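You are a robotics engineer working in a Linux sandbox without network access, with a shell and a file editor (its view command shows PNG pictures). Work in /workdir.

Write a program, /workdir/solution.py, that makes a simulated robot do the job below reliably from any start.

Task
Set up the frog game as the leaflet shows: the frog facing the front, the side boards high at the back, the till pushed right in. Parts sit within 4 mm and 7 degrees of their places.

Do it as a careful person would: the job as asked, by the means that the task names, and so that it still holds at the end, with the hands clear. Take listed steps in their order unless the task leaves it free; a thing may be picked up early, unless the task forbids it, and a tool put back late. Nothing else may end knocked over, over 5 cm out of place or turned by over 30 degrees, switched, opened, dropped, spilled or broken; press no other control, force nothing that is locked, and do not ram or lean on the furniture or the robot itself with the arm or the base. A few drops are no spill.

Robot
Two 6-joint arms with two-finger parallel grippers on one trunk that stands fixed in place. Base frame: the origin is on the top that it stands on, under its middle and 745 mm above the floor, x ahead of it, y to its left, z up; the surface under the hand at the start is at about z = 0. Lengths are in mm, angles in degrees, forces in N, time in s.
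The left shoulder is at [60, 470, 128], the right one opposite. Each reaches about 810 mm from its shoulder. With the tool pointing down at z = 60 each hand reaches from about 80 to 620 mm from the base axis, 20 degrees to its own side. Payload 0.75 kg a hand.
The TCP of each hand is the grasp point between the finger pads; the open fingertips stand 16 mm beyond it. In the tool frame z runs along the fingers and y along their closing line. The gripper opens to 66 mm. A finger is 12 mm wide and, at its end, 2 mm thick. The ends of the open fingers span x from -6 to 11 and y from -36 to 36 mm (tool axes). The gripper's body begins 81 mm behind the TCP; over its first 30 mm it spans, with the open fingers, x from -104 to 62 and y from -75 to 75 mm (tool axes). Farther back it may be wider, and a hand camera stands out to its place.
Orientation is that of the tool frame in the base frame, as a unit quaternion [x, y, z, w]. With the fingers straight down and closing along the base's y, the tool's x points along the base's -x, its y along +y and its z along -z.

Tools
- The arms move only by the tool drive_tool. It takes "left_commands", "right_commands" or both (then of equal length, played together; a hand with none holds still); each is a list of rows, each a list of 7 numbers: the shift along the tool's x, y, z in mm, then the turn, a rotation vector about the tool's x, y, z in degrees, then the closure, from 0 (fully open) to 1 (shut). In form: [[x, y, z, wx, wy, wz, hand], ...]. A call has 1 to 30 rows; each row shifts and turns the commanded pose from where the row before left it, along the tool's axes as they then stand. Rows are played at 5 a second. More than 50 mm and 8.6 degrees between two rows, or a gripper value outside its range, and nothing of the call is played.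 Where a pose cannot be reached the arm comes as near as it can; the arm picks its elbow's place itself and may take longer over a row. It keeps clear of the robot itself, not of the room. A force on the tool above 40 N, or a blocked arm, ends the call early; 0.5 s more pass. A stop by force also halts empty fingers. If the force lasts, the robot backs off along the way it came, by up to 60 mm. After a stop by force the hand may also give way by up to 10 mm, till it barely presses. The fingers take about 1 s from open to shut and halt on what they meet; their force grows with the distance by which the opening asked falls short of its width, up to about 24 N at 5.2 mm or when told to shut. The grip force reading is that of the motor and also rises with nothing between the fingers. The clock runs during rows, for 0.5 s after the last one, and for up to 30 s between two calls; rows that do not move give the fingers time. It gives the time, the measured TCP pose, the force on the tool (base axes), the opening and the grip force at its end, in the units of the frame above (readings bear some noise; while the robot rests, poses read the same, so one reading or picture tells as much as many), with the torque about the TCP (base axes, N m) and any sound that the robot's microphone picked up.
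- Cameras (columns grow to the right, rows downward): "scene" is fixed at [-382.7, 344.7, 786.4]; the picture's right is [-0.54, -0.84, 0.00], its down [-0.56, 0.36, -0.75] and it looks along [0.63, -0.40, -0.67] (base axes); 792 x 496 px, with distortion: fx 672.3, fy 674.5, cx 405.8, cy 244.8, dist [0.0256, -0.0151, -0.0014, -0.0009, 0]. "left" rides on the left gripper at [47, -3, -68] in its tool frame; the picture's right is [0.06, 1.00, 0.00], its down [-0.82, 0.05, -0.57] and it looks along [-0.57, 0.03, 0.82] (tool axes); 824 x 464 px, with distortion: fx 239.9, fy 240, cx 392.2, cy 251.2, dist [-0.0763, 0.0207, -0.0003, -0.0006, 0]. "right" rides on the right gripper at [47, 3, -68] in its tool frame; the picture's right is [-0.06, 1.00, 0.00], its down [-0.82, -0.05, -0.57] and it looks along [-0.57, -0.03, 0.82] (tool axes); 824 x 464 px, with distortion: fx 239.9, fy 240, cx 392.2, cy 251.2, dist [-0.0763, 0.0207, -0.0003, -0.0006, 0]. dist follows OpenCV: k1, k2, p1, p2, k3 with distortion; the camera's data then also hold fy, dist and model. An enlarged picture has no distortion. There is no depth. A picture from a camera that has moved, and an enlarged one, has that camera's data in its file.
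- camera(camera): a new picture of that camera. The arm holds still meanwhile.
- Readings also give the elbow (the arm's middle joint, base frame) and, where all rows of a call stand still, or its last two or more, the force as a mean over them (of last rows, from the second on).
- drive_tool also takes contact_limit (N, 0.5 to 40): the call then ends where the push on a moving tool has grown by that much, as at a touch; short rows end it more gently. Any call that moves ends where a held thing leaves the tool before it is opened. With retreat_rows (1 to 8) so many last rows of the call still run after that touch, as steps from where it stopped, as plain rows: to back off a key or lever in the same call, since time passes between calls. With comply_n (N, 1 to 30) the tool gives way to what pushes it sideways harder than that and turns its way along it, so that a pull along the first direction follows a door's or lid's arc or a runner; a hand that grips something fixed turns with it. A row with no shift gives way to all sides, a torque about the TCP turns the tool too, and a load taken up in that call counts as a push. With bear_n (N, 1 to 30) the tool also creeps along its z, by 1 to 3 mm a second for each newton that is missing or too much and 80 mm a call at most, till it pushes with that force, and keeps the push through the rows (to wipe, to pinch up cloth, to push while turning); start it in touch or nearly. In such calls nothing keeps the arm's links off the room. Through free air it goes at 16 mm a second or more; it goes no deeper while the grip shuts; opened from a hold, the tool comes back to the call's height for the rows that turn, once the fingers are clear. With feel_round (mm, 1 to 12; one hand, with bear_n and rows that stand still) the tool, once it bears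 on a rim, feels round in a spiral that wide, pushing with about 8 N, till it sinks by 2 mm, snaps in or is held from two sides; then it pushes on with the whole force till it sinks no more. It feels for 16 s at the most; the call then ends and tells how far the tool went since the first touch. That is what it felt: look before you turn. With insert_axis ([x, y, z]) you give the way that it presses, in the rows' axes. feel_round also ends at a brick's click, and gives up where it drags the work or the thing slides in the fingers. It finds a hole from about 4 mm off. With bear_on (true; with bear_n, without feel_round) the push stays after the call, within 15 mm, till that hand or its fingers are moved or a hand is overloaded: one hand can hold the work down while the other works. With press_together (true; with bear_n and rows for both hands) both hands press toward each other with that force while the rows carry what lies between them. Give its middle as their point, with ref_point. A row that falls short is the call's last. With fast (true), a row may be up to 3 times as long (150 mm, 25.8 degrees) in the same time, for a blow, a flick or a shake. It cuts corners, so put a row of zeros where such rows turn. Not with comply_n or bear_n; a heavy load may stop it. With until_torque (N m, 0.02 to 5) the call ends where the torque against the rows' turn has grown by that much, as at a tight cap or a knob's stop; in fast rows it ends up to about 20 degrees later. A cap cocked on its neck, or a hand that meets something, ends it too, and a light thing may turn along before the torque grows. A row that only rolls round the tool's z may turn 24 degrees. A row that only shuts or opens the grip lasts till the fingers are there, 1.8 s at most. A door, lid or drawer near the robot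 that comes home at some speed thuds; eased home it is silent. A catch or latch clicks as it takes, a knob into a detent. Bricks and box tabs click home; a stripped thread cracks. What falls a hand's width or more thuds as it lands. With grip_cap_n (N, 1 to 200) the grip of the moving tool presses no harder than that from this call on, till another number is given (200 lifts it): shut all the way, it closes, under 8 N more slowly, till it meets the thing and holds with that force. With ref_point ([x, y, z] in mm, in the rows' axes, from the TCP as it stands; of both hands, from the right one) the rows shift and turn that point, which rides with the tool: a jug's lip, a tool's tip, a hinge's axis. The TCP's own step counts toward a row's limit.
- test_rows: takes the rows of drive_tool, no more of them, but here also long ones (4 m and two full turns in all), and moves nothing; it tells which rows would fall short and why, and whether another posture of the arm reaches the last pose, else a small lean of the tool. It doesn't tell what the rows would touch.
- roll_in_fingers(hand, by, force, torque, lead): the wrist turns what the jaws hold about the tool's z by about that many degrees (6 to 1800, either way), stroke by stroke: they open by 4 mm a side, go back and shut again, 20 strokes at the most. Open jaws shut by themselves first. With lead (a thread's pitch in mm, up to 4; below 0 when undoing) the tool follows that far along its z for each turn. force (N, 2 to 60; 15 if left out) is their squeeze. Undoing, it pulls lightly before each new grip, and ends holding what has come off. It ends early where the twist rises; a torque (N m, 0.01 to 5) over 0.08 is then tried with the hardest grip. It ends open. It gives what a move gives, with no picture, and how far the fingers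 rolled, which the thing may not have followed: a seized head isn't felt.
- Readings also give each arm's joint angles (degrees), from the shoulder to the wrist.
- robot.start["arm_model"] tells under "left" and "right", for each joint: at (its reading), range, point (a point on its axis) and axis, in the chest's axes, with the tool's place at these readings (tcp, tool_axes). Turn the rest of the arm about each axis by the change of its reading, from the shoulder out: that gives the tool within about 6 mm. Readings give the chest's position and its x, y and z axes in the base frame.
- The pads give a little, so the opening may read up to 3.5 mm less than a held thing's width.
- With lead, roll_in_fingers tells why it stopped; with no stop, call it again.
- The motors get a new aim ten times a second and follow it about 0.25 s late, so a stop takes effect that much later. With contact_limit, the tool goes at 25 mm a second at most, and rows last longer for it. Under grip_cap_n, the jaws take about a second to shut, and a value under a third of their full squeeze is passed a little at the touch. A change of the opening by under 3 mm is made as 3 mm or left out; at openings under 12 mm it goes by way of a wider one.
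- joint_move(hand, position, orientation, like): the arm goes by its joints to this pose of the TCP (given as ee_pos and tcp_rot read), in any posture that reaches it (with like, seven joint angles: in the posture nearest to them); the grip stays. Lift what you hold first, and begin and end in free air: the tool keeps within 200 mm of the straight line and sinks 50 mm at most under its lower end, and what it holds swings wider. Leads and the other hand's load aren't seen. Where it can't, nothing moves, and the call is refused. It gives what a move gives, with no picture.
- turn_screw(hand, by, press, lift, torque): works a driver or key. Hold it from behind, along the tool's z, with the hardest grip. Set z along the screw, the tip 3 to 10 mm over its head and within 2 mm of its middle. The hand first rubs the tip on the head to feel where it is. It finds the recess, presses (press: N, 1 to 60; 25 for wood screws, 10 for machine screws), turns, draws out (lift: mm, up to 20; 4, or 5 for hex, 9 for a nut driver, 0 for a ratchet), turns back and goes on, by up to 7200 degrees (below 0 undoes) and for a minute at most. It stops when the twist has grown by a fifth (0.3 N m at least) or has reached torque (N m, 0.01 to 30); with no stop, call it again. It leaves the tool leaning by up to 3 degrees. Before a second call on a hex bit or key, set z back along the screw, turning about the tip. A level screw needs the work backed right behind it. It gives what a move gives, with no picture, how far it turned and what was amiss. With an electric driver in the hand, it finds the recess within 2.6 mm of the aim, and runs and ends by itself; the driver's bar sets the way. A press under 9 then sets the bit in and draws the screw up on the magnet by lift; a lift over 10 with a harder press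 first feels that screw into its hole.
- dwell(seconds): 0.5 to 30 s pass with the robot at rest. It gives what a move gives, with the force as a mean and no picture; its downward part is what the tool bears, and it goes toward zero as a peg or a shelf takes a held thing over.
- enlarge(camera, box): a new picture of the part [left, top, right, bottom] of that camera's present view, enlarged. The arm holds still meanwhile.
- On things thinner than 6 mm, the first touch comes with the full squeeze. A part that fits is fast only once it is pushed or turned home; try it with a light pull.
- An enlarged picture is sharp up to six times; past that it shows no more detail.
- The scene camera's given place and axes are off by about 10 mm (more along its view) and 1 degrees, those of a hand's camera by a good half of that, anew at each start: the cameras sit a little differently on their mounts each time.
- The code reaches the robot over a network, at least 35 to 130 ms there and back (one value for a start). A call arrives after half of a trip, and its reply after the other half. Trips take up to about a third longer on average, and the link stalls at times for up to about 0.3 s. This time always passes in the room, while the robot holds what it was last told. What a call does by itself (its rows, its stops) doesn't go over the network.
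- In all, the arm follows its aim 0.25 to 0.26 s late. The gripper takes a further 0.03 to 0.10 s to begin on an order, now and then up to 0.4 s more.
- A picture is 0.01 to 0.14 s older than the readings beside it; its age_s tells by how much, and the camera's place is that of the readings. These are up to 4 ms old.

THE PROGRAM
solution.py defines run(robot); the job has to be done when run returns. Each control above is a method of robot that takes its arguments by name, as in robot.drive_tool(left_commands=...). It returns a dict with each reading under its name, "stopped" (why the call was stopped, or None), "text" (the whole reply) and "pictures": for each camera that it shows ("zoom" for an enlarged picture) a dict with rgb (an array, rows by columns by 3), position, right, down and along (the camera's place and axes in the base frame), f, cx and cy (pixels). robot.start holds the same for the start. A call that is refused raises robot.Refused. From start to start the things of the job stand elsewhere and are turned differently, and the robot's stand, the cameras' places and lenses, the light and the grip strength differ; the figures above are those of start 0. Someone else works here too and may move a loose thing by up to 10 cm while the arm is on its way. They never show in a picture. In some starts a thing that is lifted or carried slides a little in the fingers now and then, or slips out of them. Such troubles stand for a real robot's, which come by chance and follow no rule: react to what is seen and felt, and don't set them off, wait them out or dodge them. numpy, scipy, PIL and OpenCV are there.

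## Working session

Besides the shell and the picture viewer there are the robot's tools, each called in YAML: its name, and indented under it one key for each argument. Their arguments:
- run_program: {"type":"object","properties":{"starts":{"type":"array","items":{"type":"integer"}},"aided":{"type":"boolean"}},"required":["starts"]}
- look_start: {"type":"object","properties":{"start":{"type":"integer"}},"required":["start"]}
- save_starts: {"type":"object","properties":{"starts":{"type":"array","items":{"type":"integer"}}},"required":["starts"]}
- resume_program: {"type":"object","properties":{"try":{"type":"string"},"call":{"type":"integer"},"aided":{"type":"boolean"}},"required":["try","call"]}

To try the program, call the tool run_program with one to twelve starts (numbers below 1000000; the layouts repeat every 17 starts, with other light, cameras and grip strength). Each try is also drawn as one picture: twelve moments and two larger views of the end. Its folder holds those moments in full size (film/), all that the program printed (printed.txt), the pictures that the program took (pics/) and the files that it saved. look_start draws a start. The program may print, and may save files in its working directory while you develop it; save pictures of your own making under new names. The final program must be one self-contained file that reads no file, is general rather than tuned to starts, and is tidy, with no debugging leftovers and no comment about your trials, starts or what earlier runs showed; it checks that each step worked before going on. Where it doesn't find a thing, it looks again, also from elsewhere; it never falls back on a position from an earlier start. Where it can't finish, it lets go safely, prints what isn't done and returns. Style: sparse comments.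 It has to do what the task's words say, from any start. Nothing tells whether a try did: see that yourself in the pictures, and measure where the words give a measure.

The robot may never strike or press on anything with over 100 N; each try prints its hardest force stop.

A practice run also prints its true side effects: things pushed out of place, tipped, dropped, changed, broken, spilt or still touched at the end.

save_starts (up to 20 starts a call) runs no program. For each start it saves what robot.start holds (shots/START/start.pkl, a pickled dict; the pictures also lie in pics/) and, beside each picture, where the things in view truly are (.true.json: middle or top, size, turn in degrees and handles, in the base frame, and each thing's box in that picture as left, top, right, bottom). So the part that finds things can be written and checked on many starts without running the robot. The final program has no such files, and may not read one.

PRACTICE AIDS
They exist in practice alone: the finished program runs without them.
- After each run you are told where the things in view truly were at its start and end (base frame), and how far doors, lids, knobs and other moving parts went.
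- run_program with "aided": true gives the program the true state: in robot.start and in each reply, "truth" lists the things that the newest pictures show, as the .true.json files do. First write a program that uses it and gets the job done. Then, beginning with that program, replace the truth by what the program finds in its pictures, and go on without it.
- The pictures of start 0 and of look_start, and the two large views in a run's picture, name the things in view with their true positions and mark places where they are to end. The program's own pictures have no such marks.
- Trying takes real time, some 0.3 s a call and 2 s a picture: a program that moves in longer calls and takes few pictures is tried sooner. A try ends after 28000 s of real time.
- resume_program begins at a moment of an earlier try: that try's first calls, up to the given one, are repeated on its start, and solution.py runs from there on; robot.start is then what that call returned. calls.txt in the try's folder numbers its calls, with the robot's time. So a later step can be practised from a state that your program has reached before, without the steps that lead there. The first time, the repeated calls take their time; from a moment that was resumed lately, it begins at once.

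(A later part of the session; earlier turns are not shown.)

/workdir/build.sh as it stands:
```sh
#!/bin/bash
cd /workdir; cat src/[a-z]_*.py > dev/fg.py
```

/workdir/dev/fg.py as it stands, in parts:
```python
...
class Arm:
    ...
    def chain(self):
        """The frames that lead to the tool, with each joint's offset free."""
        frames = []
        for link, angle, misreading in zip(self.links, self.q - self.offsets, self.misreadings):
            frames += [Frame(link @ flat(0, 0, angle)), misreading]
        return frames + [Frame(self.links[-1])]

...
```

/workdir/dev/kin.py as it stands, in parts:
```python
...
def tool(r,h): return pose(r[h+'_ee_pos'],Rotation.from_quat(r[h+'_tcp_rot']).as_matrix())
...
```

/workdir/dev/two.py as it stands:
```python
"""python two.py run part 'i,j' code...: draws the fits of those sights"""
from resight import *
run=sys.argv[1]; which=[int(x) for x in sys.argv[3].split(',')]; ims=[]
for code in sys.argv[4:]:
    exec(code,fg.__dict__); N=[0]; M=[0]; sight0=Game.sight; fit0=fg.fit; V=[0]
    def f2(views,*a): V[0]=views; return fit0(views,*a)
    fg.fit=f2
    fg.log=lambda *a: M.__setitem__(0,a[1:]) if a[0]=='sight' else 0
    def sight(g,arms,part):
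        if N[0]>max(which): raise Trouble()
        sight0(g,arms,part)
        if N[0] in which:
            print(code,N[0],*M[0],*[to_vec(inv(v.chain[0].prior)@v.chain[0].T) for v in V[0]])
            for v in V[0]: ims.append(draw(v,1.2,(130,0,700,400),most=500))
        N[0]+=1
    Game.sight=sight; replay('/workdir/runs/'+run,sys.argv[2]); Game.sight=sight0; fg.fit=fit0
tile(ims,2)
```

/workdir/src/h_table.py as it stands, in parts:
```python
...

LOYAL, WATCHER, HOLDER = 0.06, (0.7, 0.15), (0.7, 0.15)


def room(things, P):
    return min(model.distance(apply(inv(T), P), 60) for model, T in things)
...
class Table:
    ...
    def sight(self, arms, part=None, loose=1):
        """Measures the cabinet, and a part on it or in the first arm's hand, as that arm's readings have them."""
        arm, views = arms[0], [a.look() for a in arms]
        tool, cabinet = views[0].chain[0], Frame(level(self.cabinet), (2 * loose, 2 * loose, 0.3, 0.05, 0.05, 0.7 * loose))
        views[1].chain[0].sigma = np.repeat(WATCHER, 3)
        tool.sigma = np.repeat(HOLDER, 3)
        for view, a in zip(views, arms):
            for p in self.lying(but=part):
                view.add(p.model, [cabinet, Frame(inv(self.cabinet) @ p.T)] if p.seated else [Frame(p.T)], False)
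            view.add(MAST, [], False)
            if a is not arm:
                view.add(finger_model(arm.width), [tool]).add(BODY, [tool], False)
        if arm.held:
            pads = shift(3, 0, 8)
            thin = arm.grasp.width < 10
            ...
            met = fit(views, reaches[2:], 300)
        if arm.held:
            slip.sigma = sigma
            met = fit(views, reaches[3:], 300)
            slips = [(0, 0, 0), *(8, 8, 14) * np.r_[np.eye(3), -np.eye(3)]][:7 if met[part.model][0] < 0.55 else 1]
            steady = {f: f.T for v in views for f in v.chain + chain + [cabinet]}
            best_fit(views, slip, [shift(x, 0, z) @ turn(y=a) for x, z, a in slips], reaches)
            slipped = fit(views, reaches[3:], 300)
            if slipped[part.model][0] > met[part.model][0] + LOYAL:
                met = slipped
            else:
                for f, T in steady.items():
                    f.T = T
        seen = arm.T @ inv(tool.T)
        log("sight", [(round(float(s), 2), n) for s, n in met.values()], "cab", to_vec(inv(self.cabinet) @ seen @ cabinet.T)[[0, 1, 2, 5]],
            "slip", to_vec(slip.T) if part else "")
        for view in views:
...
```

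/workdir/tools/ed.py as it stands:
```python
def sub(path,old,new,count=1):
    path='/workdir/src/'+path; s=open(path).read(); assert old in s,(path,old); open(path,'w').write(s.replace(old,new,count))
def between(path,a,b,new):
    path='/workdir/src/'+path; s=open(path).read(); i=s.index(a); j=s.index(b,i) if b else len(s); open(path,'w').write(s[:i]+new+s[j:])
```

View /tmp/a.png

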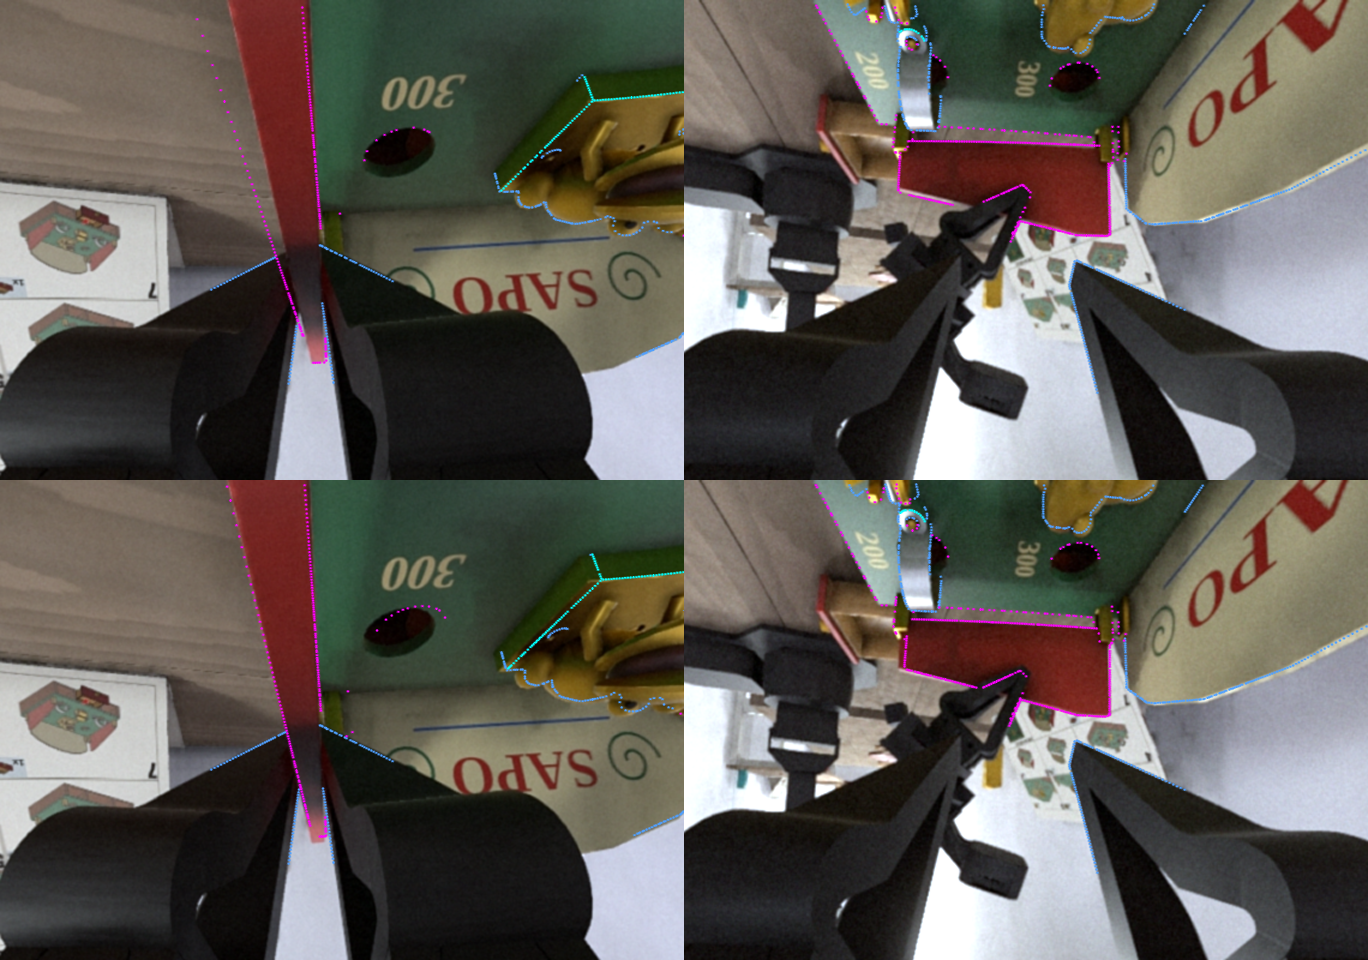

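```bash
cd /workdir; cat > /tmp/e.py <<'E'
from ed import *
sub('h_table.py','''LOYAL, WATCHER, HOLDER = 0.06, (0.7, 0.15), (0.7, 0.15)


''','')
sub('h_table.py','''        views[1].chain[0].sigma = np.repeat(WATCHER, 3)
        tool.sigma = np.repeat(HOLDER, 3)
''','''        if arm.held not in self.boards:
            views[1].chain[0].sigma *= 3
''')
sub('h_table.py','+ LOYAL:','+ 0.06:')
E
PYTHONPATH=tools python /tmp/e.py; ./build.sh; grep -n "LOYAL\|WATCHER\|HOLDER" src/*.py; for r in runs/02[0-9]_*; do n=$(grep -h "TROUBLE" $r/log.txt 2>/dev/null | sort | uniq -c | tr '\n' ';' | cut -c1-260); echo "${r#runs/} $n"; done
```

```text
020_start234       3 TROUBLE the cabinet is not where it was;
020_start252       1 TROUBLE the cabinet is not where it was;      1 TROUBLE the right arm was stopped: stopped in row 6 (right hand): the held thing left the tool; the commanded pose is now the measured one;      1 TROUBLE the right side board does not go in;
020_start270       2 TROUBLE the cabinet is not where it was;      1 TROUBLE the right arm was stopped: stopped in row 22 (right hand): the arm was blocked (hand on the other arm); the commanded pose is now the measured one;      1 TROUBLE the right arm was stopped: stoppe
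020_start288       1 TROUBLE the cabinet is not where it was;      1 TROUBLE the right arm was stopped: stopped in row 30 (right hand): the arm was blocked; the commanded pose is now the measured one;      1 TROUBLE the right arm was stopped: stopped in row 6 (right hand):
021_start0 
022_start306       1 TROUBLE the right arm was stopped: stopped in row 7 (right hand): the force on the tool passed its limit at 46 N (the readings are from after the stop); the commanded pose is now the measured one;      1 TROUBLE the right arm was stopped: stopped in ro
022_start324 
022_start342       1 TROUBLE the left side board does not sit in its place;      2 TROUBLE the left side board was not found;
022_start360       3 TROUBLE the left arm has no grasp for the left side board;      2 TROUBLE the left arm has no grasp for the right side board;      1 TROUBLE the right side board does not sit in its place;      2 TROUBLE the till is not where it was;      1 TROUBLE the
022_start378 
022_start396       1 TROUBLE the left arm was stopped: stopped in row 7 (left hand): the held thing left the tool; the commanded pose is now the measured one;      3 TROUBLE the till is not where it was;
022_start414       3 TROUBLE the right arm does not reach;      3 TROUBLE the right arm was stopped: out of reach;
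022_start432       1 TROUBLE the back board does not sit in its place;      2 TROUBLE the back board was not found;      3 TROUBLE the left side board was not found;      3 TROUBLE the right side board was not found;
023_start500 
023_start501       1 TROUBLE the right arm was stopped: stopped in row 8 (right hand): the held thing left the tool; the commanded pose is now the measured one;      1 TROUBLE the till is not where it was;
023_start502       1 TROUBLE the left side board does not go in;
023_start503       5 TROUBLE the right side board does not go in;      1 TROUBLE the till does not go in;
023_start504 
023_start505 
023_start506       3 TROUBLE the right side board does not go in;
023_start507       1 TROUBLE the left bridge is not where it should be;      1 TROUBLE the right bridge does not go in;      3 TROUBLE2 the left arm does not reach;
023_start508       1 TROUBLE the till is not where it was;
023_start509       3 TROUBLE the back board does not go in;      2 TROUBLE the right arm has no free way;      2 TROUBLE the till is not where it was;
023_start510 
023_start511 
024_start512 
024_start513 
024_start514       2 TROUBLE the left arm has no free way;      1 TROUBLE the right side board does not go in;      6 TROUBLE2 the left arm has no free way;
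024_start515       1 TROUBLE the till does not go in;
024_start516 
024_start520       1 TROUBLE the frog is not where it was;      1 TROUBLE the right arm was stopped: stopped in row 7 (right hand): the held thing left the tool; the commanded pose is now the measured one;      1 TROUBLE the right arm was stopped: stopped in row 8 (right h
024_start523 
024_start529       1 TROUBLE the right side board does not go in;
024_start530 
024_start531       1 TROUBLE the paddle wheel is not where it was;      1 TROUBLE the right arm was stopped: stopped in row 7 (right hand): the held thing left the tool; the commanded pose is now the measured one;
024_start532       1 TROUBLE the left arm was stopped: stopped in row 6 (left hand): the held thing left the tool; the commanded pose is now the measured one;      1 TROUBLE the till does not go in;
024_start533       1 TROUBLE the right arm was stopped: out of reach;
026_start514 
026_start515       1 TROUBLE the till is not where it should be;
026_start516       1 TROUBLE the right arm was stopped: out of reach;      1 TROUBLE the right bridge is not where it was;      2 TROUBLE the till is not where it was;
026_start517       1 TROUBLE the frog is not where it was;      1 TROUBLE the right arm does not reach;
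026_start518       1 TROUBLE the left arm was stopped: stopped in row 7 (left hand): the held thing left the tool; the commanded pose is now the measured one;      1 TROUBLE the till is not where it was;
026_start519       5 TROUBLE the left arm was stopped: out of reach;     15 TROUBLE2 the left arm was stopped: out of reach;
026_start520 
026_start521 
026_start522 
026_start529       2 TROUBLE the left bridge is not where it should be;
026_start532       1 TROUBLE the till does not go in;
026_start533       1 TROUBLE the right arm was stopped: out of reach;
027_start600 
027_start601 
028_start0 
029_start519 
```

```bash
cd /workdir; for r in runs/02[0-9]_*; do grep -H -B30 "TROUBLE.*held thing left" $r/log.txt 2>/dev/null | grep -E "=====|TROUBLE|plan|grasp off|route" | tail -4 | cut -c1-170; done | sed 's/runs\///; s/\/log.txt//' | grep -E "plan|TROUBLE|route" | tail -50; grep -l "held thing left" runs/*/printed.txt | tr '\n' ' '
```

```text
020_start252:TROUBLE the right arm was stopped: stopped in row 6 (right hand): the held thing left the tool; the commanded pose is now the measured one
020_start288-plan paddle wheel 9.61 [ 0.  0. 90.] 58
020_start288:TROUBLE the right arm was stopped: stopped in row 8 (right hand): the held thing left the tool; the commanded pose is now the measured one
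022_start396-plan left side board 0.92 [0. 0. 0.] 6
022_start396-  route left 25 [array([250.,  88., 223.]), array([245., 302., 125.])]
022_start396:TROUBLE the left arm was stopped: stopped in row 7 (left hand): the held thing left the tool; the commanded pose is now the measured one
023_start501-  route left 25 [array([230., 340., 240.])]
023_start501-  route right 25 [array([ 246., -317.,  210.]), array([ 237., -337.,   99.])]
023_start501:TROUBLE the right arm was stopped: stopped in row 8 (right hand): the held thing left the tool; the commanded pose is now the measured one
024_start520-plan till 24.28 right [23. -4. 34.] [0. 0. 0.] 8
024_start520-  route right 25 [array([ 236., -333.,   99.])]
024_start520:TROUBLE the right arm was stopped: stopped in row 7 (right hand): the held thing left the tool; the commanded pose is now the measured one
024_start531-  route right 25 [array([ 180., -125.,  226.]), array([ 123., -316.,   99.])]
024_start531-  route right 25 [array([ 222., -354.,   80.])]
024_start531:TROUBLE the right arm was stopped: stopped in row 7 (right hand): the held thing left the tool; the commanded pose is now the measured one
024_start532-  route right 25 [array([ 230., -340.,  240.])]
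024_start532-  route left 25 [array([191., 236., 178.])]
024_start532:TROUBLE the left arm was stopped: stopped in row 6 (left hand): the held thing left the tool; the commanded pose is now the measured one
026_start518-  route right 25 [array([ 230., -340.,  240.])]
026_start518-  route left 25 [array([290.,  16., 222.]), array([309., 194., 137.])]
026_start518:TROUBLE the left arm was stopped: stopped in row 7 (left hand): the held thing left the tool; the commanded pose is now the measured one
runs/020_start252/printed.txt runs/020_start288/printed.txt runs/022_start396/printed.txt runs/023_start501/printed.txt runs/024_start520/printed.txt runs/024_start531/printed.txt runs/024_start532/printed.txt runs/026_start518/printed.txt runs/027_start601/printed.txt 
```

```bash
cd /workdir; for r in 022_start396 024_start532 026_start518; do echo "--- $r"; grep -B3 -A14 "TROUBLE.*held thing left" runs/$r/log.txt | grep -v "^   \[" | cut -c1-200; done
```

```text
--- 022_start396
grasp off [-0.14 -1.5  -0.66 -0.06  0.03 -0.12] width 5.0
STOP 364 left the left arm was stopped: stopped in row 7 (left hand): the held thing left the tool; the commanded pose is now the measured one | t: 650.7 left joints allow a turn about the tool's z of
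TROUBLE the left arm was stopped: stopped in row 7 (left hand): the held thing left the tool; the commanded pose is now the measured one
  route right 25 [array([ 230., -340.,  240.])]
  route left 25 [array([230., 340., 240.])]
  route right 25 [array([213., -71., 286.])]
  route right 25 [array([ 230., -340.,  240.])]
  route left 25 [array([213.,  71., 286.])]
  route left 25 [array([230., 340., 240.])]
===== left side board
  route left 25 [array([293., 270., 282.])]
  spot [(2.5, array([213., 277.])), (1.73, array([275., 338.]))]
plan left side board 0.91 [0. 0. 0.] 6
  route left 25 [array([244., 308., 125.])]
--- 024_start532
grasp off [-0.92  0.12 -0.8  -0.14 -0.16  0.01] width 5.2
STOP 253 left the left arm was stopped: stopped in row 6 (left hand): the held thing left the tool; the commanded pose is now the measured one | t: 463.4 left joints allow a turn about the tool's z of
TROUBLE the left arm was stopped: stopped in row 6 (left hand): the held thing left the tool; the commanded pose is now the measured one
  route left 25 [array([230., 340., 240.])]
===== back board
  route left 25 [array([161., 275., 248.])]
  route left 25 [array([160., 196., 248.])]
  spot [(2.08, array([192., 235.,   8.]), 148, 0), (1.16, array([184., 214.,  -2.]), 147, 17)]
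sits back board [-290.31   24.08  -54.52 -214.99 -148.77  -53.26]
plan back board 4.65 left [ -2.49   0.   104.18] [ -15.69   -0.   -179.32] 6
  route left 25 [array([194., 234., 177.])]
refit back board 0.95 [ 0.02  0.15 -0.15  0.02 -0.02  0.1 ]
  approach [-0.75 -0.41 -0.67]
refit back board 0.95 [-0.23  0.    0.08 -0.06  0.1  -0.15]
--- 026_start518
grasp off [-0.31 -0.89  1.35  0.37  0.37 -0.05] width 4.9
STOP 322 left the left arm was stopped: stopped in row 7 (left hand): the held thing left the tool; the commanded pose is now the measured one | t: 578.6 left joints allow a turn about the tool's z of

TROUBLE the left arm was stopped: stopped in row 7 (left hand): the held thing left the tool; the commanded pose is now the measured one
  route left 25 [array([230., 340., 240.])]
===== right side board
  route left 25 [array([212., 251., 248.])]
  route left 25 [array([212., 171., 248.])]
  spot [(1.96, array([255., 209.,   8.]), -14, 0), (1.94, array([255., 209.,   8.]), -14, 0), (1.44, array([276., 202.,  13.]), 166, 24), (1.44, array([276., 202.,  13.]), 166, 24)]
sits right side board [-436.53   54.63  -54.88 -402.76   51.28  -54.1 ]
plan right side board 125.34 left [67.69  0.   63.17] [ 0. 15.  0.] 6
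  route left 25 [array([321., 192., 136.])]
refit right side board 0.86 [ 0.44 -0.19  0.87 -0.19 -0.04  0.07]
  approach [-0.42 -0.7  -0.9 ]
refit right side board 0.82 [ 2.04  2.85 -3.83  2.24 -0.02  0.44]
```

```bash
cd /workdir; cat solution.py; cat dev/rec.py; cd dev; timeout 500 python sim.py 2>&1 | tail -5
```

```text
import sys; sys.path.insert(0,'/workdir/dev')
from rec import main as run
"""development recorder: patches fg with logging"""
from vz import *
import fg, time
T0=[0]; LOG=[]; SHOTS=[]; MOVES=[]
def log(*a):
    with open('log.txt','a') as f: print(*[np.round(x,2) if isinstance(x,(float,np.floating)) else x for x in a],file=f)
fg.log=log
_look=fg.Arm.look; _play=fg.Arm.play; TAG=['']
def look(self,*a,**k):
    v=_look(self,*a,**k)
    SHOTS.append(dict(tag=TAG[0],hand=self.hand,q=self.q-self.offsets,T=self.T,mount=self.mount.T,width=self.width,truth=self.robot.last.get('truth'),n=self.robot.n))
    v.n=self.robot.n
    return v
def play(self,path):
    try: _play(self,path)
    except fg.Trouble as t:
        log('STOP',self.robot.n,self.hand,t,'|',' '.join(l for l in self.robot.lastdrive['text'].split('\n') if not l.startswith(('left_','right_','chest')))[:300]); raise
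    finally:
        MOVES.append((self.hand,self.robot.n,self.aim.copy(),self.q.copy(),self.bias.copy(),self.lead.copy(),self.force))
fg.Arm.look=look; fg.Arm.play=play
class Spy:
    def __init__(s,r): s._r=r; s.start=r.start; s.Refused=r.Refused; s.n=0; s.last=r.start
    def __getattr__(s,k):
        f=getattr(s._r,k)
        def g(**kw):
            s.n+=1; s.last=f(**kw)
            if k=='drive_tool': s.lastdrive=s.last
            if 't' in s.last: T0[0]=s.last['t']
            return s.last
        return g
def dump(**k): pickle.dump(dict(shots=SHOTS,moves=MOVES,**k),open('data.pkl','wb'))

def show(v,tag,model=None,T=None):
    if T is not None: v.add(model,[Frame(T)])
    os.makedirs('v',exist_ok=True); im=draw(v,1,most=500)
    if T is not None: v.things.pop()
    pass; cv2.imwrite(f'v/{v.n:03d}_{tag}.jpg',im[...,::-1],[1,88])
    log('   [',v.n,tag,'] t',T0[0])
import os
fg.show=show
def main(robot):
    t0=time.time(); robot=Spy(robot); G=[]; init=fg.Game.__init__; fg.Game.__init__=lambda s,r:(G.append(s),init(s,r))[1]
    try: fg.run(robot)
    except Exception:
        import traceback; log(traceback.format_exc()); raise
    finally:
        g=G[0]; dump(C=g.cabinet,start={k:v for k,v in robot.start.items() if k!='pictures'},offsets={a.hand:a.offsets for a in (g.left,g.right)},mounts={a.hand:a.mount.T for a in (g.left,g.right)})
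        print(round(time.time()-t0),'s real')
Traceback (most recent call last):
  File "/workdir/dev/sim.py", line 30, in <module>
    for run in ([a for a in sys.argv[1:] if len(a)>2] or RUNS[int(sys.argv[1])::2]):
                                                                  ~~~~~~~~^^^
IndexError: list index out of range
```

run_program:
  starts: [515,517,519,532,516,524,525,526,527,528,546,547]
  aided: true

```text
start 515: the program ran to its end; ended at 978 s after 644 calls; force stops 0; side effects: none; picture: runs/030_start515/film.png
truly, at the start (base frame, mm): frog game cabinet middle [198.0, -22.0, 48.0], turned -79.0 degrees; arched back board middle [187.0, 233.0, 66.0], turned -31.0 degrees; sloping side board middle [230.0, 305.0, 46.0], turned -31.0 degrees; little bridge middle [291.0, -375.0, 19.0], turned -97.0 degrees; sloping side board middle [209.0, 269.0, 46.0], turned -31.0 degrees; little bridge middle [380.0, -441.0, 19.0], turned -64.0 degrees; brass frog middle [357.0, -271.0, 29.0], turned -112.0 degrees; paddle wheel middle [237.0, -412.0, 15.0], turned 23.0 degrees; token till middle [109.0, -315.0, 21.0], turned -116.0 degrees; game leaflet middle [541.0, -387.0, 133.0], turned -91.0 degrees; board rest middle [209.0, 269.0, 12.0], turned -121.0 degrees; brass polish tin middle [565.0, 470.0, 55.0], turned -80.0 degrees
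truly, at the end (base frame, mm): frog game cabinet middle [221.0, -33.0, 48.0], turned -68.0 degrees; arched back board middle [313.0, 4.0, 120.0], turned 112.0 degrees; sloping side board middle [173.0, 89.0, 100.0], turned 22.0 degrees; little bridge middle [134.0, 24.0, 81.0], turned -68.0 degrees; sloping side board middle [269.0, -155.0, 100.0], turned 22.0 degrees; little bridge middle [196.0, -134.0, 81.0], turned 112.0 degrees; brass frog middle [251.0, -21.0, 91.0], turned -68.0 degrees; paddle wheel middle [166.0, -57.0, 86.0], turned 22.0 degrees; token till middle [145.0, -64.0, 31.0], turned -68.0 degrees; board rest middle [209.0, 269.0, 12.0], turned -121.0 degrees; game leaflet middle [541.0, -387.0, 133.0], turned -91.0 degrees; brass polish tin middle [565.0, 470.0, 55.0], turned -80.0 degrees
The frog game is set up.
1158 s real

start 517: the program ran to its end; ended at 951 s after 622 calls; force stops 0; side effects: none; picture: runs/030_start517/film.png
truly, at the start (base frame, mm): frog game cabinet middle [241.0, -5.0, 48.0], turned -83.0 degrees; arched back board middle [223.0, 217.0, 66.0], turned 3.0 degrees; sloping side board middle [219.0, 301.0, 46.0], turned 3.0 degrees; little bridge middle [324.0, -339.0, 19.0], turned -102.0 degrees; sloping side board middle [221.0, 259.0, 46.0], turned 3.0 degrees; little bridge middle [310.0, -451.0, 19.0], turned -77.0 degrees; brass frog middle [380.0, -208.0, 29.0], turned -77.0 degrees; paddle wheel middle [235.0, -433.0, 15.0], turned -38.0 degrees; token till middle [120.0, -280.0, 21.0], turned -105.0 degrees; board rest middle [221.0, 259.0, 12.0], turned -87.0 degrees; game leaflet middle [539.0, -448.0, 133.0], turned -88.0 degrees; brass polish tin middle [565.0, 470.0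, 55.0], turned -80.0 degrees
truly, at the end (base frame, mm): frog game cabinet middle [265.0, -20.0, 48.0], turned -72.0 degrees; arched back board middle [360.0, 13.0, 120.0], turned 108.0 degrees; sloping side board middle [225.0, 105.0, 100.0], turned 18.0 degrees; little bridge middle [182.0, 42.0, 81.0], turned -72.0 degrees; sloping side board middle [307.0, -144.0, 100.0], turned 19.0 degrees; little bridge middle [236.0, -119.0, 81.0], turned 108.0 degrees; brass frog middle [297.0, -10.0, 91.0], turned -72.0 degrees; paddle wheel middle [209.0, -40.0, 86.0], turned 18.0 degrees; token till middle [188.0, -46.0, 31.0], turned -72.0 degrees; board rest middle [221.0, 261.0, 12.0], turned -87.0 degrees; game leaflet middle [539.0, -448.0, 133.0], turned -88.0 degrees; brass polish tin middle [565.0, 470.0, 55.0], turned -80.0 degrees
The frog game is set up.
1121 s real

start 519: the program ran to its end; ended at 1100 s after 668 calls; force stops 0; side effects: none; picture: runs/030_start519/film.png
truly, at the start (base frame, mm): frog game cabinet middle [180.0, -50.0, 48.0], turned -90.0 degrees; arched back board middle [392.0, 219.0, 66.0], turned 36.0 degrees; sloping side board middle [343.0, 287.0, 46.0], turned 36.0 degrees; little bridge middle [304.0, -407.0, 19.0], turned -86.0 degrees; sloping side board middle [368.0, 253.0, 46.0], turned 36.0 degrees; little bridge middle [323.0, -282.0, 19.0], turned -89.0 degrees; brass frog middle [370.0, -155.0, 29.0], turned -77.0 degrees; paddle wheel middle [223.0, -448.0, 15.0], turned 0.0 degrees; token till middle [188.0, -298.0, 21.0], turned -101.0 degrees; board rest middle [368.0, 253.0, 12.0], turned -54.0 degrees; game leaflet middle [530.0, -422.0, 133.0], turned -85.0 degrees;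 brass polish tin middle [565.0, 470.0, 55.0], turned -80.0 degrees
truly, at the end (base frame, mm): frog game cabinet middle [207.0, -69.0, 48.0], turned -77.0 degrees; arched back board middle [304.0, -46.0, 120.0], turned 104.0 degrees; sloping side board middle [177.0, 58.0, 100.0], turned 13.0 degrees; little bridge middle [169.0, -166.0, 81.0], turned -77.0 degrees; sloping side board middle [238.0, -197.0, 100.0], turned 14.0 degrees; little bridge middle [129.0, -1.0, 81.0], turned -77.0 degrees; brass frog middle [239.0, -62.0, 91.0], turned -77.0 degrees; paddle wheel middle [149.0, -85.0, 86.0], turned 13.0 degrees; token till middle [127.0, -89.0, 31.0], turned -77.0 degrees; board rest middle [365.0, 256.0, 12.0], turned -54.0 degrees; game leaflet middle [530.0, -422.0, 133.0], turned -85.0 degrees; brass polish tin middle [565.0, 470.0, 55.0], turned -80.0 degrees
The frog game is set up.
1294 s real

start 532: the program ran to its end; ended at 1054 s after 672 calls; force stops 0; side effects: none; picture: runs/030_start532/film.png
truly, at the start (base frame, mm): frog game cabinet middle [198.0, -22.0, 48.0], turned -79.0 degrees; arched back board middle [187.0, 233.0, 66.0], turned -31.0 degrees; sloping side board middle [230.0, 305.0, 46.0], turned -31.0 degrees; little bridge middle [291.0, -375.0, 19.0], turned -97.0 degrees; sloping side board middle [209.0, 269.0, 46.0], turned -31.0 degrees; little bridge middle [380.0, -441.0, 19.0], turned -64.0 degrees; brass frog middle [357.0, -271.0, 29.0], turned -112.0 degrees; paddle wheel middle [237.0, -412.0, 15.0], turned 23.0 degrees; token till middle [109.0, -315.0, 21.0], turned -116.0 degrees; game leaflet middle [541.0, -387.0, 133.0], turned -91.0 degrees; board rest middle [209.0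, 269.0, 12.0], turned -121.0 degrees
truly, at the end (base frame, mm): frog game cabinet middle [222.0, -34.0, 48.0], turned -68.0 degrees; arched back board middle [314.0, 5.0, 120.0], turned 112.0 degrees; sloping side board middle [174.0, 88.0, 100.0], turned 22.0 degrees; little bridge middle [135.0, 22.0, 81.0], turned -68.0 degrees; sloping side board middle [272.0, -155.0, 100.0], turned 22.0 degrees; little bridge middle [199.0, -135.0, 81.0], turned 112.0 degrees; brass frog middle [253.0, -22.0, 91.0], turned -67.0 degrees; paddle wheel middle [167.0, -57.0, 86.0], turned 22.0 degrees; token till middle [146.0, -65.0, 31.0], turned -68.0 degrees; board rest middle [209.0, 269.0, 12.0], turned -121.0 degrees; game leaflet middle [541.0, -387.0, 133.0], turned -91.0 degrees; brass polish tin middle [565.0, 470.0, 55.0], turned -80.0 degrees
the right arm was stopped: stopped in row 9 (right hand): the held thing left the tool; the commanded pose is now the measured one
The frog game is set up.
1214 s real

start 516: the program ran to its end; ended at 1043 s after 657 calls; force stops 0; side effects: none; picture: runs/030_start516/film.png
truly, at the start (base frame, mm): frog game cabinet middle [225.0, 16.0, 48.0], turned -82.0 degrees; arched back board middle [306.0, 236.0, 66.0], turned -10.0 degrees; sloping side board middle [320.0, 319.0, 46.0], turned -10.0 degrees; little bridge middle [235.0, -341.0, 19.0], turned -90.0 degrees; sloping side board middle [313.0, 278.0, 46.0], turned -10.0 degrees; little bridge middle [301.0, -348.0, 19.0], turned -63.0 degrees; brass frog middle [319.0, -244.0, 29.0], turned -99.0 degrees; paddle wheel middle [158.0, -340.0, 15.0], turned -15.0 degrees; token till middle [103.0, -226.0, 21.0], turned -83.0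 degrees; board rest middle [313.0, 278.0, 12.0], turned -100.0 degrees; game leaflet middle [475.0, -392.0, 133.0], turned -90.0 degrees
truly, at the end (base frame, mm): frog game cabinet middle [265.0, 2.0, 48.0], turned -65.0 degrees; arched back board middle [356.0, 43.0, 120.0], turned 115.0 degrees; sloping side board middle [210.0, 121.0, 100.0], turned 25.0 degrees; little bridge middle [246.0, -100.0, 81.0], turned -65.0 degrees; sloping side board middle [319.0, -117.0, 100.0], turned 25.0 degrees; little bridge middle [175.0, 54.0, 81.0], turned -65.0 degrees; brass frog middle [294.0, 15.0, 91.0], turned -65.0 degrees; paddle wheel middle [211.0, -24.0, 86.0], turned 25.0 degrees; token till middle [191.0, -34.0, 31.0], turned -65.0 degrees; board rest middle [313.0, 278.0, 12.0], turned -100.0 degrees; game leaflet middle [475.0, -392.0, 133.0], turned -90.0 degrees; brass polish tin middle [515.0, 520.0, 55.0], turned -80.0 degrees
the right arm was stopped: out of reach
The frog game is set up.
1185 s real

start 524: the program ran to its end; ended at 982 s after 630 calls; force stops 0; side effects: none; picture: runs/030_start524/film.png
truly, at the start (base frame, mm): frog game cabinet middle [232.0, 10.0, 48.0], turned -87.0 degrees; arched back board middle [371.0, 266.0, 66.0], turned -23.0 degrees; sloping side board middle [404.0, 344.0, 46.0], turned -23.0 degrees; little bridge middle [277.0, -315.0, 19.0], turned -86.0 degrees; sloping side board middle [388.0, 305.0, 46.0], turned -23.0 degrees; little bridge middle [407.0, -229.0, 19.0], turned -95.0 degrees; brass frog middle [339.0, -210.0, 29.0], turned -54.0 degrees; paddle wheel middle [325.0, -296.0, 15.0], turned -7.0 degrees; token till middle [184.0, -220.0, 21.0], turned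 -95.0 degrees; board rest middle [388.0, 305.0, 12.0], turned -113.0 degrees; game leaflet middle [542.0, -416.0, 133.0], turned -91.0 degrees
truly, at the end (base frame, mm): frog game cabinet middle [268.0, -10.0, 48.0], turned -70.0 degrees; arched back board middle [361.0, 25.0, 120.0], turned 110.0 degrees; sloping side board middle [224.0, 113.0, 100.0], turned 20.0 degrees; little bridge middle [183.0, 49.0, 81.0], turned -70.0 degrees; sloping side board middle [311.0, -133.0, 100.0], turned 20.0 degrees; little bridge middle [240.0, -110.0, 81.0], turned -70.0 degrees; brass frog middle [298.0, 0.0, 91.0], turned -70.0 degrees; paddle wheel middle [212.0, -32.0, 86.0], turned 20.0 degrees; token till middle [191.0, -39.0, 31.0], turned -70.0 degrees; board rest middle [388.0, 305.0, 12.0], turned -113.0 degrees; game leaflet middle [542.0, -416.0, 133.0], turned -91.0 degrees; brass polish tin middle [565.0, 520.0, 55.0], turned -80.0 degrees
The frog game is set up.
1161 s real

start 525: the program ran to its end; ended at 1006 s after 666 calls; force stops 0; side effects: none; picture: runs/030_start525/film.png
truly, at the start (base frame, mm): frog game cabinet middle [221.0, -15.0, 48.0], turned -78.0 degrees; arched back board middle [398.0, 210.0, 66.0], turned -10.0 degrees; sloping side board middle [412.0, 293.0, 46.0], turned -10.0 degrees; little bridge middle [364.0, -390.0, 19.0], turned -92.0 degrees; sloping side board middle [405.0, 252.0, 46.0], turned -10.0 degrees; little bridge middle [414.0, -350.0, 19.0], turned -117.0 degrees; brass frog middle [411.0, -238.0, 29.0], turned -67.0 degrees; paddle wheel middle [296.0, -460.0, 15.0], turned 10.0 degrees; token till middle [241.0, -300.0, 21.0], turned -116.0 degrees; board rest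 middle [405.0, 252.0, 12.0], turned -100.0 degrees; game leaflet middle [578.0, -434.0, 133.0], turned -93.0 degrees
truly, at the end (base frame, mm): frog game cabinet middle [243.0, -27.0, 48.0], turned -68.0 degrees; arched back board middle [335.0, 12.0, 120.0], turned 112.0 degrees; sloping side board middle [194.0, 95.0, 100.0], turned 22.0 degrees; little bridge middle [219.0, -127.0, 81.0], turned -68.0 degrees; sloping side board middle [292.0, -148.0, 100.0], turned 22.0 degrees; little bridge middle [155.0, 29.0, 81.0], turned 112.0 degrees; brass frog middle [272.0, -14.0, 91.0], turned -68.0 degrees; paddle wheel middle [188.0, -50.0, 86.0], turned 22.0 degrees; token till middle [167.0, -58.0, 31.0], turned -68.0 degrees; board rest middle [405.0, 254.0, 12.0], turned -100.0 degrees; game leaflet middle [578.0, -434.0, 133.0], turned -93.0 degrees; brass polish tin middle [615.0, 470.0, 55.0], turned -80.0 degrees
The frog game is set up.
1233 s real

start 526: the program ran to its end; ended at 1071 s after 654 calls; force stops 0; side effects: none; picture: runs/030_start526/film.png
truly, at the start (base frame, mm): frog game cabinet middle [201.0, -62.0, 48.0], turned -87.0 degrees; arched back board middle [356.0, 202.0, 66.0], turned 8.0 degrees; sloping side board middle [345.0, 285.0, 46.0], turned 8.0 degrees; little bridge middle [402.0, -327.0, 19.0], turned -94.0 degrees; sloping side board middle [350.0, 244.0, 46.0], turned 8.0 degrees; little bridge middle [302.0, -317.0, 19.0], turned -104.0 degrees; brass frog middle [384.0, -237.0, 29.0], turned -85.0 degrees; paddle wheel middle [250.0, -445.0, 15.0], turned 33.0 degrees; token till middle [180.0, -308.0, 21.0], turned -73.0 degrees; board rest middle [350.0, 244.0, 12.0], turned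 -82.0 degrees; game leaflet middle [543.0, -454.0, 133.0], turned -88.0 degrees
truly, at the end (base frame, mm): frog game cabinet middle [216.0, -72.0, 48.0], turned -80.0 degrees; arched back board middle [315.0, -55.0, 120.0], turned 100.0 degrees; sloping side board middle [194.0, 56.0, 100.0], turned 10.0 degrees; little bridge middle [173.0, -167.0, 81.0], turned 100.0 degrees; sloping side board middle [241.0, -201.0, 100.0], turned 10.0 degrees; little bridge middle [142.0, 0.0, 81.0], turned -80.0 degrees; brass frog middle [249.0, -66.0, 91.0], turned -79.0 degrees; paddle wheel middle [158.0, -83.0, 86.0], turned 10.0 degrees; token till middle [136.0, -88.0, 31.0], turned -80.0 degrees; board rest middle [350.0, 244.0, 12.0], turned -82.0 degrees; game leaflet middle [543.0, -454.0, 133.0], turned -88.0 degrees; brass polish tin middle [565.0, 470.0, 55.0], turned -80.0 degrees
The frog game is set up.
1186 s real

start 527: the program ran to its end; ended at 996 s after 631 calls; force stops 0; side effects: none; picture: runs/030_start527/film.png
truly, at the start (base frame, mm): frog game cabinet middle [198.0, -11.0, 48.0], turned -83.0 degrees; arched back board middle [277.0, 202.0, 66.0], turned 3.0 degrees; sloping side board middle [273.0, 286.0, 46.0], turned 3.0 degrees; little bridge middle [305.0, -323.0, 19.0], turned -124.0 degrees; sloping side board middle [275.0, 244.0, 46.0], turned 3.0 degrees; little bridge middle [325.0, -454.0, 19.0], turned -64.0 degrees; brass frog middle [340.0, -219.0, 29.0], turned -60.0 degrees; paddle wheel middle [270.0, -449.0, 15.0], turned -2.0 degrees; token till middle [80.0, -266.0, 21.0], turned -128.0 degrees; board rest middle [275.0, 244.0, 12.0], turned -87.0 degrees; game leaflet middle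 [518.0, -433.0, 133.0], turned -86.0 degrees
truly, at the end (base frame, mm): frog game cabinet middle [232.0, -27.0, 48.0], turned -68.0 degrees; arched back board middle [324.0, 11.0, 120.0], turned 112.0 degrees; sloping side board middle [184.0, 94.0, 100.0], turned 22.0 degrees; little bridge middle [145.0, 29.0, 81.0], turned -68.0 degrees; sloping side board middle [281.0, -149.0, 100.0], turned 22.0 degrees; little bridge middle [208.0, -128.0, 81.0], turned 112.0 degrees; brass frog middle [263.0, -15.0, 91.0], turned -68.0 degrees; paddle wheel middle [177.0, -50.0, 86.0], turned 22.0 degrees; token till middle [156.0, -58.0, 31.0], turned -68.0 degrees; board rest middle [274.0, 245.0, 12.0], turned -87.0 degrees; game leaflet middle [518.0, -433.0, 133.0], turned -86.0 degrees; brass polish tin middle [565.0, 470.0, 55.0], turned -80.0 degrees
The frog game is set up.
1181 s real

start 528: the program ran to its end; ended at 1205 s after 805 calls; force stops 0; side effects: none; picture: runs/030_start528/film.png
truly, at the start (base frame, mm): frog game cabinet middle [233.0, 6.0, 48.0], turned -76.0 degrees; arched back board middle [345.0, 224.0, 66.0], turned -14.0 degrees; sloping side board middle [365.0, 306.0, 46.0], turned -14.0 degrees; little bridge middle [271.0, -423.0, 19.0], turned -75.0 degrees; sloping side board middle [355.0, 265.0, 46.0], turned -14.0 degrees; little bridge middle [394.0, -361.0, 19.0], turned -111.0 degrees; brass frog middle [334.0, -228.0, 29.0], turned -73.0 degrees; paddle wheel middle [330.0, -331.0, 15.0], turned -22.0 degrees; token till middle [192.0, -299.0, 21.0], turned -82.0 degrees; board rest middle [355.0, 265.0, 12.0], turned -104.0 degrees; game leaflet middle [547.0, -436.0, 133.0], turned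 -89.0 degrees
truly, at the end (base frame, mm): frog game cabinet middle [256.0, -4.0, 48.0], turned -66.0 degrees; arched back board middle [347.0, 38.0, 120.0], turned 114.0 degrees; sloping side board middle [204.0, 116.0, 100.0], turned 24.0 degrees; little bridge middle [167.0, 49.0, 81.0], turned 114.0 degrees; sloping side board middle [310.0, -123.0, 100.0], turned 24.0 degrees; little bridge middle [237.0, -105.0, 81.0], turned -66.0 degrees; brass frog middle [287.0, 9.0, 91.0], turned -65.0 degrees; paddle wheel middle [202.0, -28.0, 86.0], turned 24.0 degrees; token till middle [182.0, -38.0, 31.0], turned -66.0 degrees; board rest middle [355.0, 266.0, 12.0], turned -104.0 degrees; game leaflet middle [547.0, -436.0, 133.0], turned -89.0 degrees; brass polish tin middle [565.0, 470.0, 55.0], turned -80.0 degrees
the right side board does not go in
The frog game is set up.
1388 s real

start 546: the program ran to its end; ended at 1247 s after 842 calls; force stops 0; side effects: none; picture: runs/030_start546/film.png
truly, at the start (base frame, mm): frog game cabinet middle [229.0, -12.0, 48.0], turned -71.0 degrees; arched back board middle [342.0, 241.0, 66.0], turned -20.0 degrees; sloping side board middle [370.0, 320.0, 46.0], turned -20.0 degrees; little bridge middle [290.0, -332.0, 19.0], turned -82.0 degrees; sloping side board middle [356.0, 280.0, 46.0], turned -20.0 degrees; little bridge middle [328.0, -440.0, 19.0], turned -87.0 degrees; brass frog middle [363.0, -259.0, 29.0], turned -55.0 degrees; paddle wheel middle [208.0, -468.0, 15.0], turned -14.0 degrees; token till middle [157.0, -292.0, 21.0], turned -77.0 degrees; board rest middle [356.0, 280.0, 12.0], turned -110.0 degrees; game leaflet middle [544.0, -418.0, 133.0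], turned -91.0 degrees; brass polish tin middle [565.0, 470.0, 55.0], turned -80.0 degrees
truly, at the end (base frame, mm): frog game cabinet middle [241.0, -16.0, 48.0], turned -66.0 degrees; arched back board middle [332.0, 25.0, 120.0], turned -66.0 degrees; sloping side board middle [188.0, 104.0, 100.0], turned 24.0 degrees; little bridge middle [152.0, 37.0, 81.0], turned -66.0 degrees; sloping side board middle [294.0, -136.0, 100.0], turned 24.0 degrees; little bridge middle [221.0, -118.0, 81.0], turned -66.0 degrees; brass frog middle [271.0, -3.0, 91.0], turned -66.0 degrees; paddle wheel middle [187.0, -41.0, 86.0], turned 24.0 degrees; token till middle [167.0, -50.0, 31.0], turned -66.0 degrees; board rest middle [356.0, 281.0, 12.0], turned -110.0 degrees; game leaflet middle [544.0, -418.0, 133.0], turned -91.0 degrees; brass polish tin middle [565.0, 470.0, 55.0], turned -80.0 degrees
the right side board does not go in
the left arm was stopped: stopped in row 7 (left hand): the held thing left the tool; the commanded pose is now the measured one
The frog game is set up.
1438 s real

start 547: the program ran to its end; ended at 1036 s after 674 calls; force stops 0; side effects: none; picture: runs/030_start547/film.png
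truly, at the start (base frame, mm): frog game cabinet middle [214.0, -15.0, 48.0], turned -100.0 degrees; arched back board middle [155.0, 226.0, 66.0], turned -18.0 degrees; sloping side board middle [181.0, 306.0, 46.0], turned -18.0 degrees; little bridge middle [241.0, -326.0, 19.0], turned -74.0 degrees; sloping side board middle [168.0, 266.0, 46.0], turned -18.0 degrees; little bridge middle [307.0, -379.0, 19.0], turned -118.0 degrees; brass frog middle [323.0, -254.0, 29.0], turned -79.0 degrees; paddle wheel middle [177.0, -261.0, 15.0], turned -12.0 degrees; token till middle [46.0, -265.0, 21.0], turned -118.0 degrees; board rest middle [168.0, 266.0, 12.0], turned -108.0 degrees; game leaflet middle [483.0, -415.0, 133.0], turned -91.0 degrees; brass polish tin middle [515.0, 520.0, 55.0], turned -80.0 degrees
truly, at the end (base frame, mm): frog game cabinet middle [229.0, -36.0, 48.0], turned -89.0 degrees; arched back board middle [329.0, -34.0, 120.0], turned 91.0 degrees; sloping side board middle [229.0, 96.0, 100.0], turned 1.0 degrees; little bridge middle [170.0, -121.0, 81.0], turned -89.0 degrees; sloping side board middle [230.0, -166.0, 100.0], turned 1.0 degrees; little bridge middle [169.0, 49.0, 81.0], turned -89.0 degrees; brass frog middle [261.0, -35.0, 91.0], turned -89.0 degrees; paddle wheel middle [169.0, -38.0, 86.0], turned 0.0 degrees; token till middle [145.0, -36.0, 31.0], turned -90.0 degrees; board rest middle [168.0, 268.0, 12.0], turned -108.0 degrees; game leaflet middle [483.0, -415.0, 133.0], turned -91.0 degrees; brass polish tin middle [515.0, 520.0, 55.0], turned -80.0 degrees
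The frog game is set up.
1293 s real
```

```bash
cd /workdir; cp -r src dev/bak/src_ctx9a; ls runs/030_start528; cd dev; cat summ.py; python summ.py 030 | cut -c1-220
```

```text
calls.txt
data.pkl
film
film.png
log.txt
pics
printed.txt
solution.py
v
"""summary of a run: python summ.py 023"""
import sys,glob,re,pickle,numpy as np
sys.path.insert(0,'/workdir/dev')
for run in sorted(glob.glob(f'/workdir/runs/{sys.argv[1]}_*'),key=lambda r:int(r.split('start')[1])):
    L=open(run+'/log.txt').read(); out=[]; cur='';n=''
    for l in L.split('\n'):
        if l.startswith('====='): cur=l[6:]
        elif l.startswith('   ['): n=l.split()[1]
        elif l.startswith(('TROUBLE','FORCED')): out.append(f'\n    {cur}@{n}: '+re.sub(r'stopped in row|; the comm.*|\(the read.*|the |arm was stopped:|\((left|right) hand\)','',l)[:100])
        elif l.startswith('set down') and 'till' not in l: out.append('\n    '+l)
        elif l.startswith(('Traceback','cabinet moved')): out.append(' | '+l[:60])
    P=open(run+'/printed.txt').read().strip().split('\n')
    print(run.split('start')[1],f'(L{int(run.split("start")[1])%17})',[l for l in P if l.startswith(('Not in','The frog game'))],re.findall(r'\] t ([\d.]+)',L)[-1:],*out)
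515 (L5) ['The frog game is set up.'] ['970.8']  | cabinet moved [15.66 20.53  0.29  0.03 -0.01  9.91]
516 (L6) ['The frog game is set up.'] ['1035.3'] 
    paddle wheel@143: TROUBLE right  out of reach  | cabinet moved [20.35 37.01 -0.2  -0.01  0.   16.84]
517 (L7) ['The frog game is set up.'] ['939.5']  | cabinet moved [17.72 22.84  0.09 -0.01 -0.05 11.36]
519 (L9) ['The frog game is set up.'] ['1088.2']  | cabinet moved [18.51 28.41  0.35  0.05  0.03 13.63]
524 (L14) ['The frog game is set up.'] ['973.9']  | cabinet moved [22.62 34.5  -0.29  0.01  0.   16.72]
525 (L15) ['The frog game is set up.'] ['998.0']  | cabinet moved [15.95 19.64  0.08  0.03  0.01  9.78]
526 (L16) ['The frog game is set up.'] ['1062.9']  | cabinet moved [11.61 15.2  -0.23 -0.01 -0.03  7.66]
527 (L0) ['The frog game is set up.'] ['988.4']  | cabinet moved [20.33 32.67  0.16  0.01 -0.03 14.84]
528 (L1) ['The frog game is set up.'] ['1197.2'] 
    right side board@515: TROUBLE right side board does not go in  | cabinet moved [15.15 21.32 -0.12  0.   -0.02 10.37]
532 (L5) ['The frog game is set up.'] ['1045.7'] 
    till@536: TROUBLE right   9 : held thing left tool  | cabinet moved [16.02 21.82  0.38  0.04 -0.01 10.51]
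546 (L2) ['The frog game is set up.'] ['1239.0'] 
    right side board@479: TROUBLE right side board does not go in 
    left side board@636: TROUBLE left   7 : held thing left tool  | cabinet moved [ 8.45 10.27  0.03  0.03  0.01  4.99]
547 (L3) ['The frog game is set up.'] ['1027.0']  | cabinet moved [18.93 19.07 -0.13  0.04  0.02 10.78]
```

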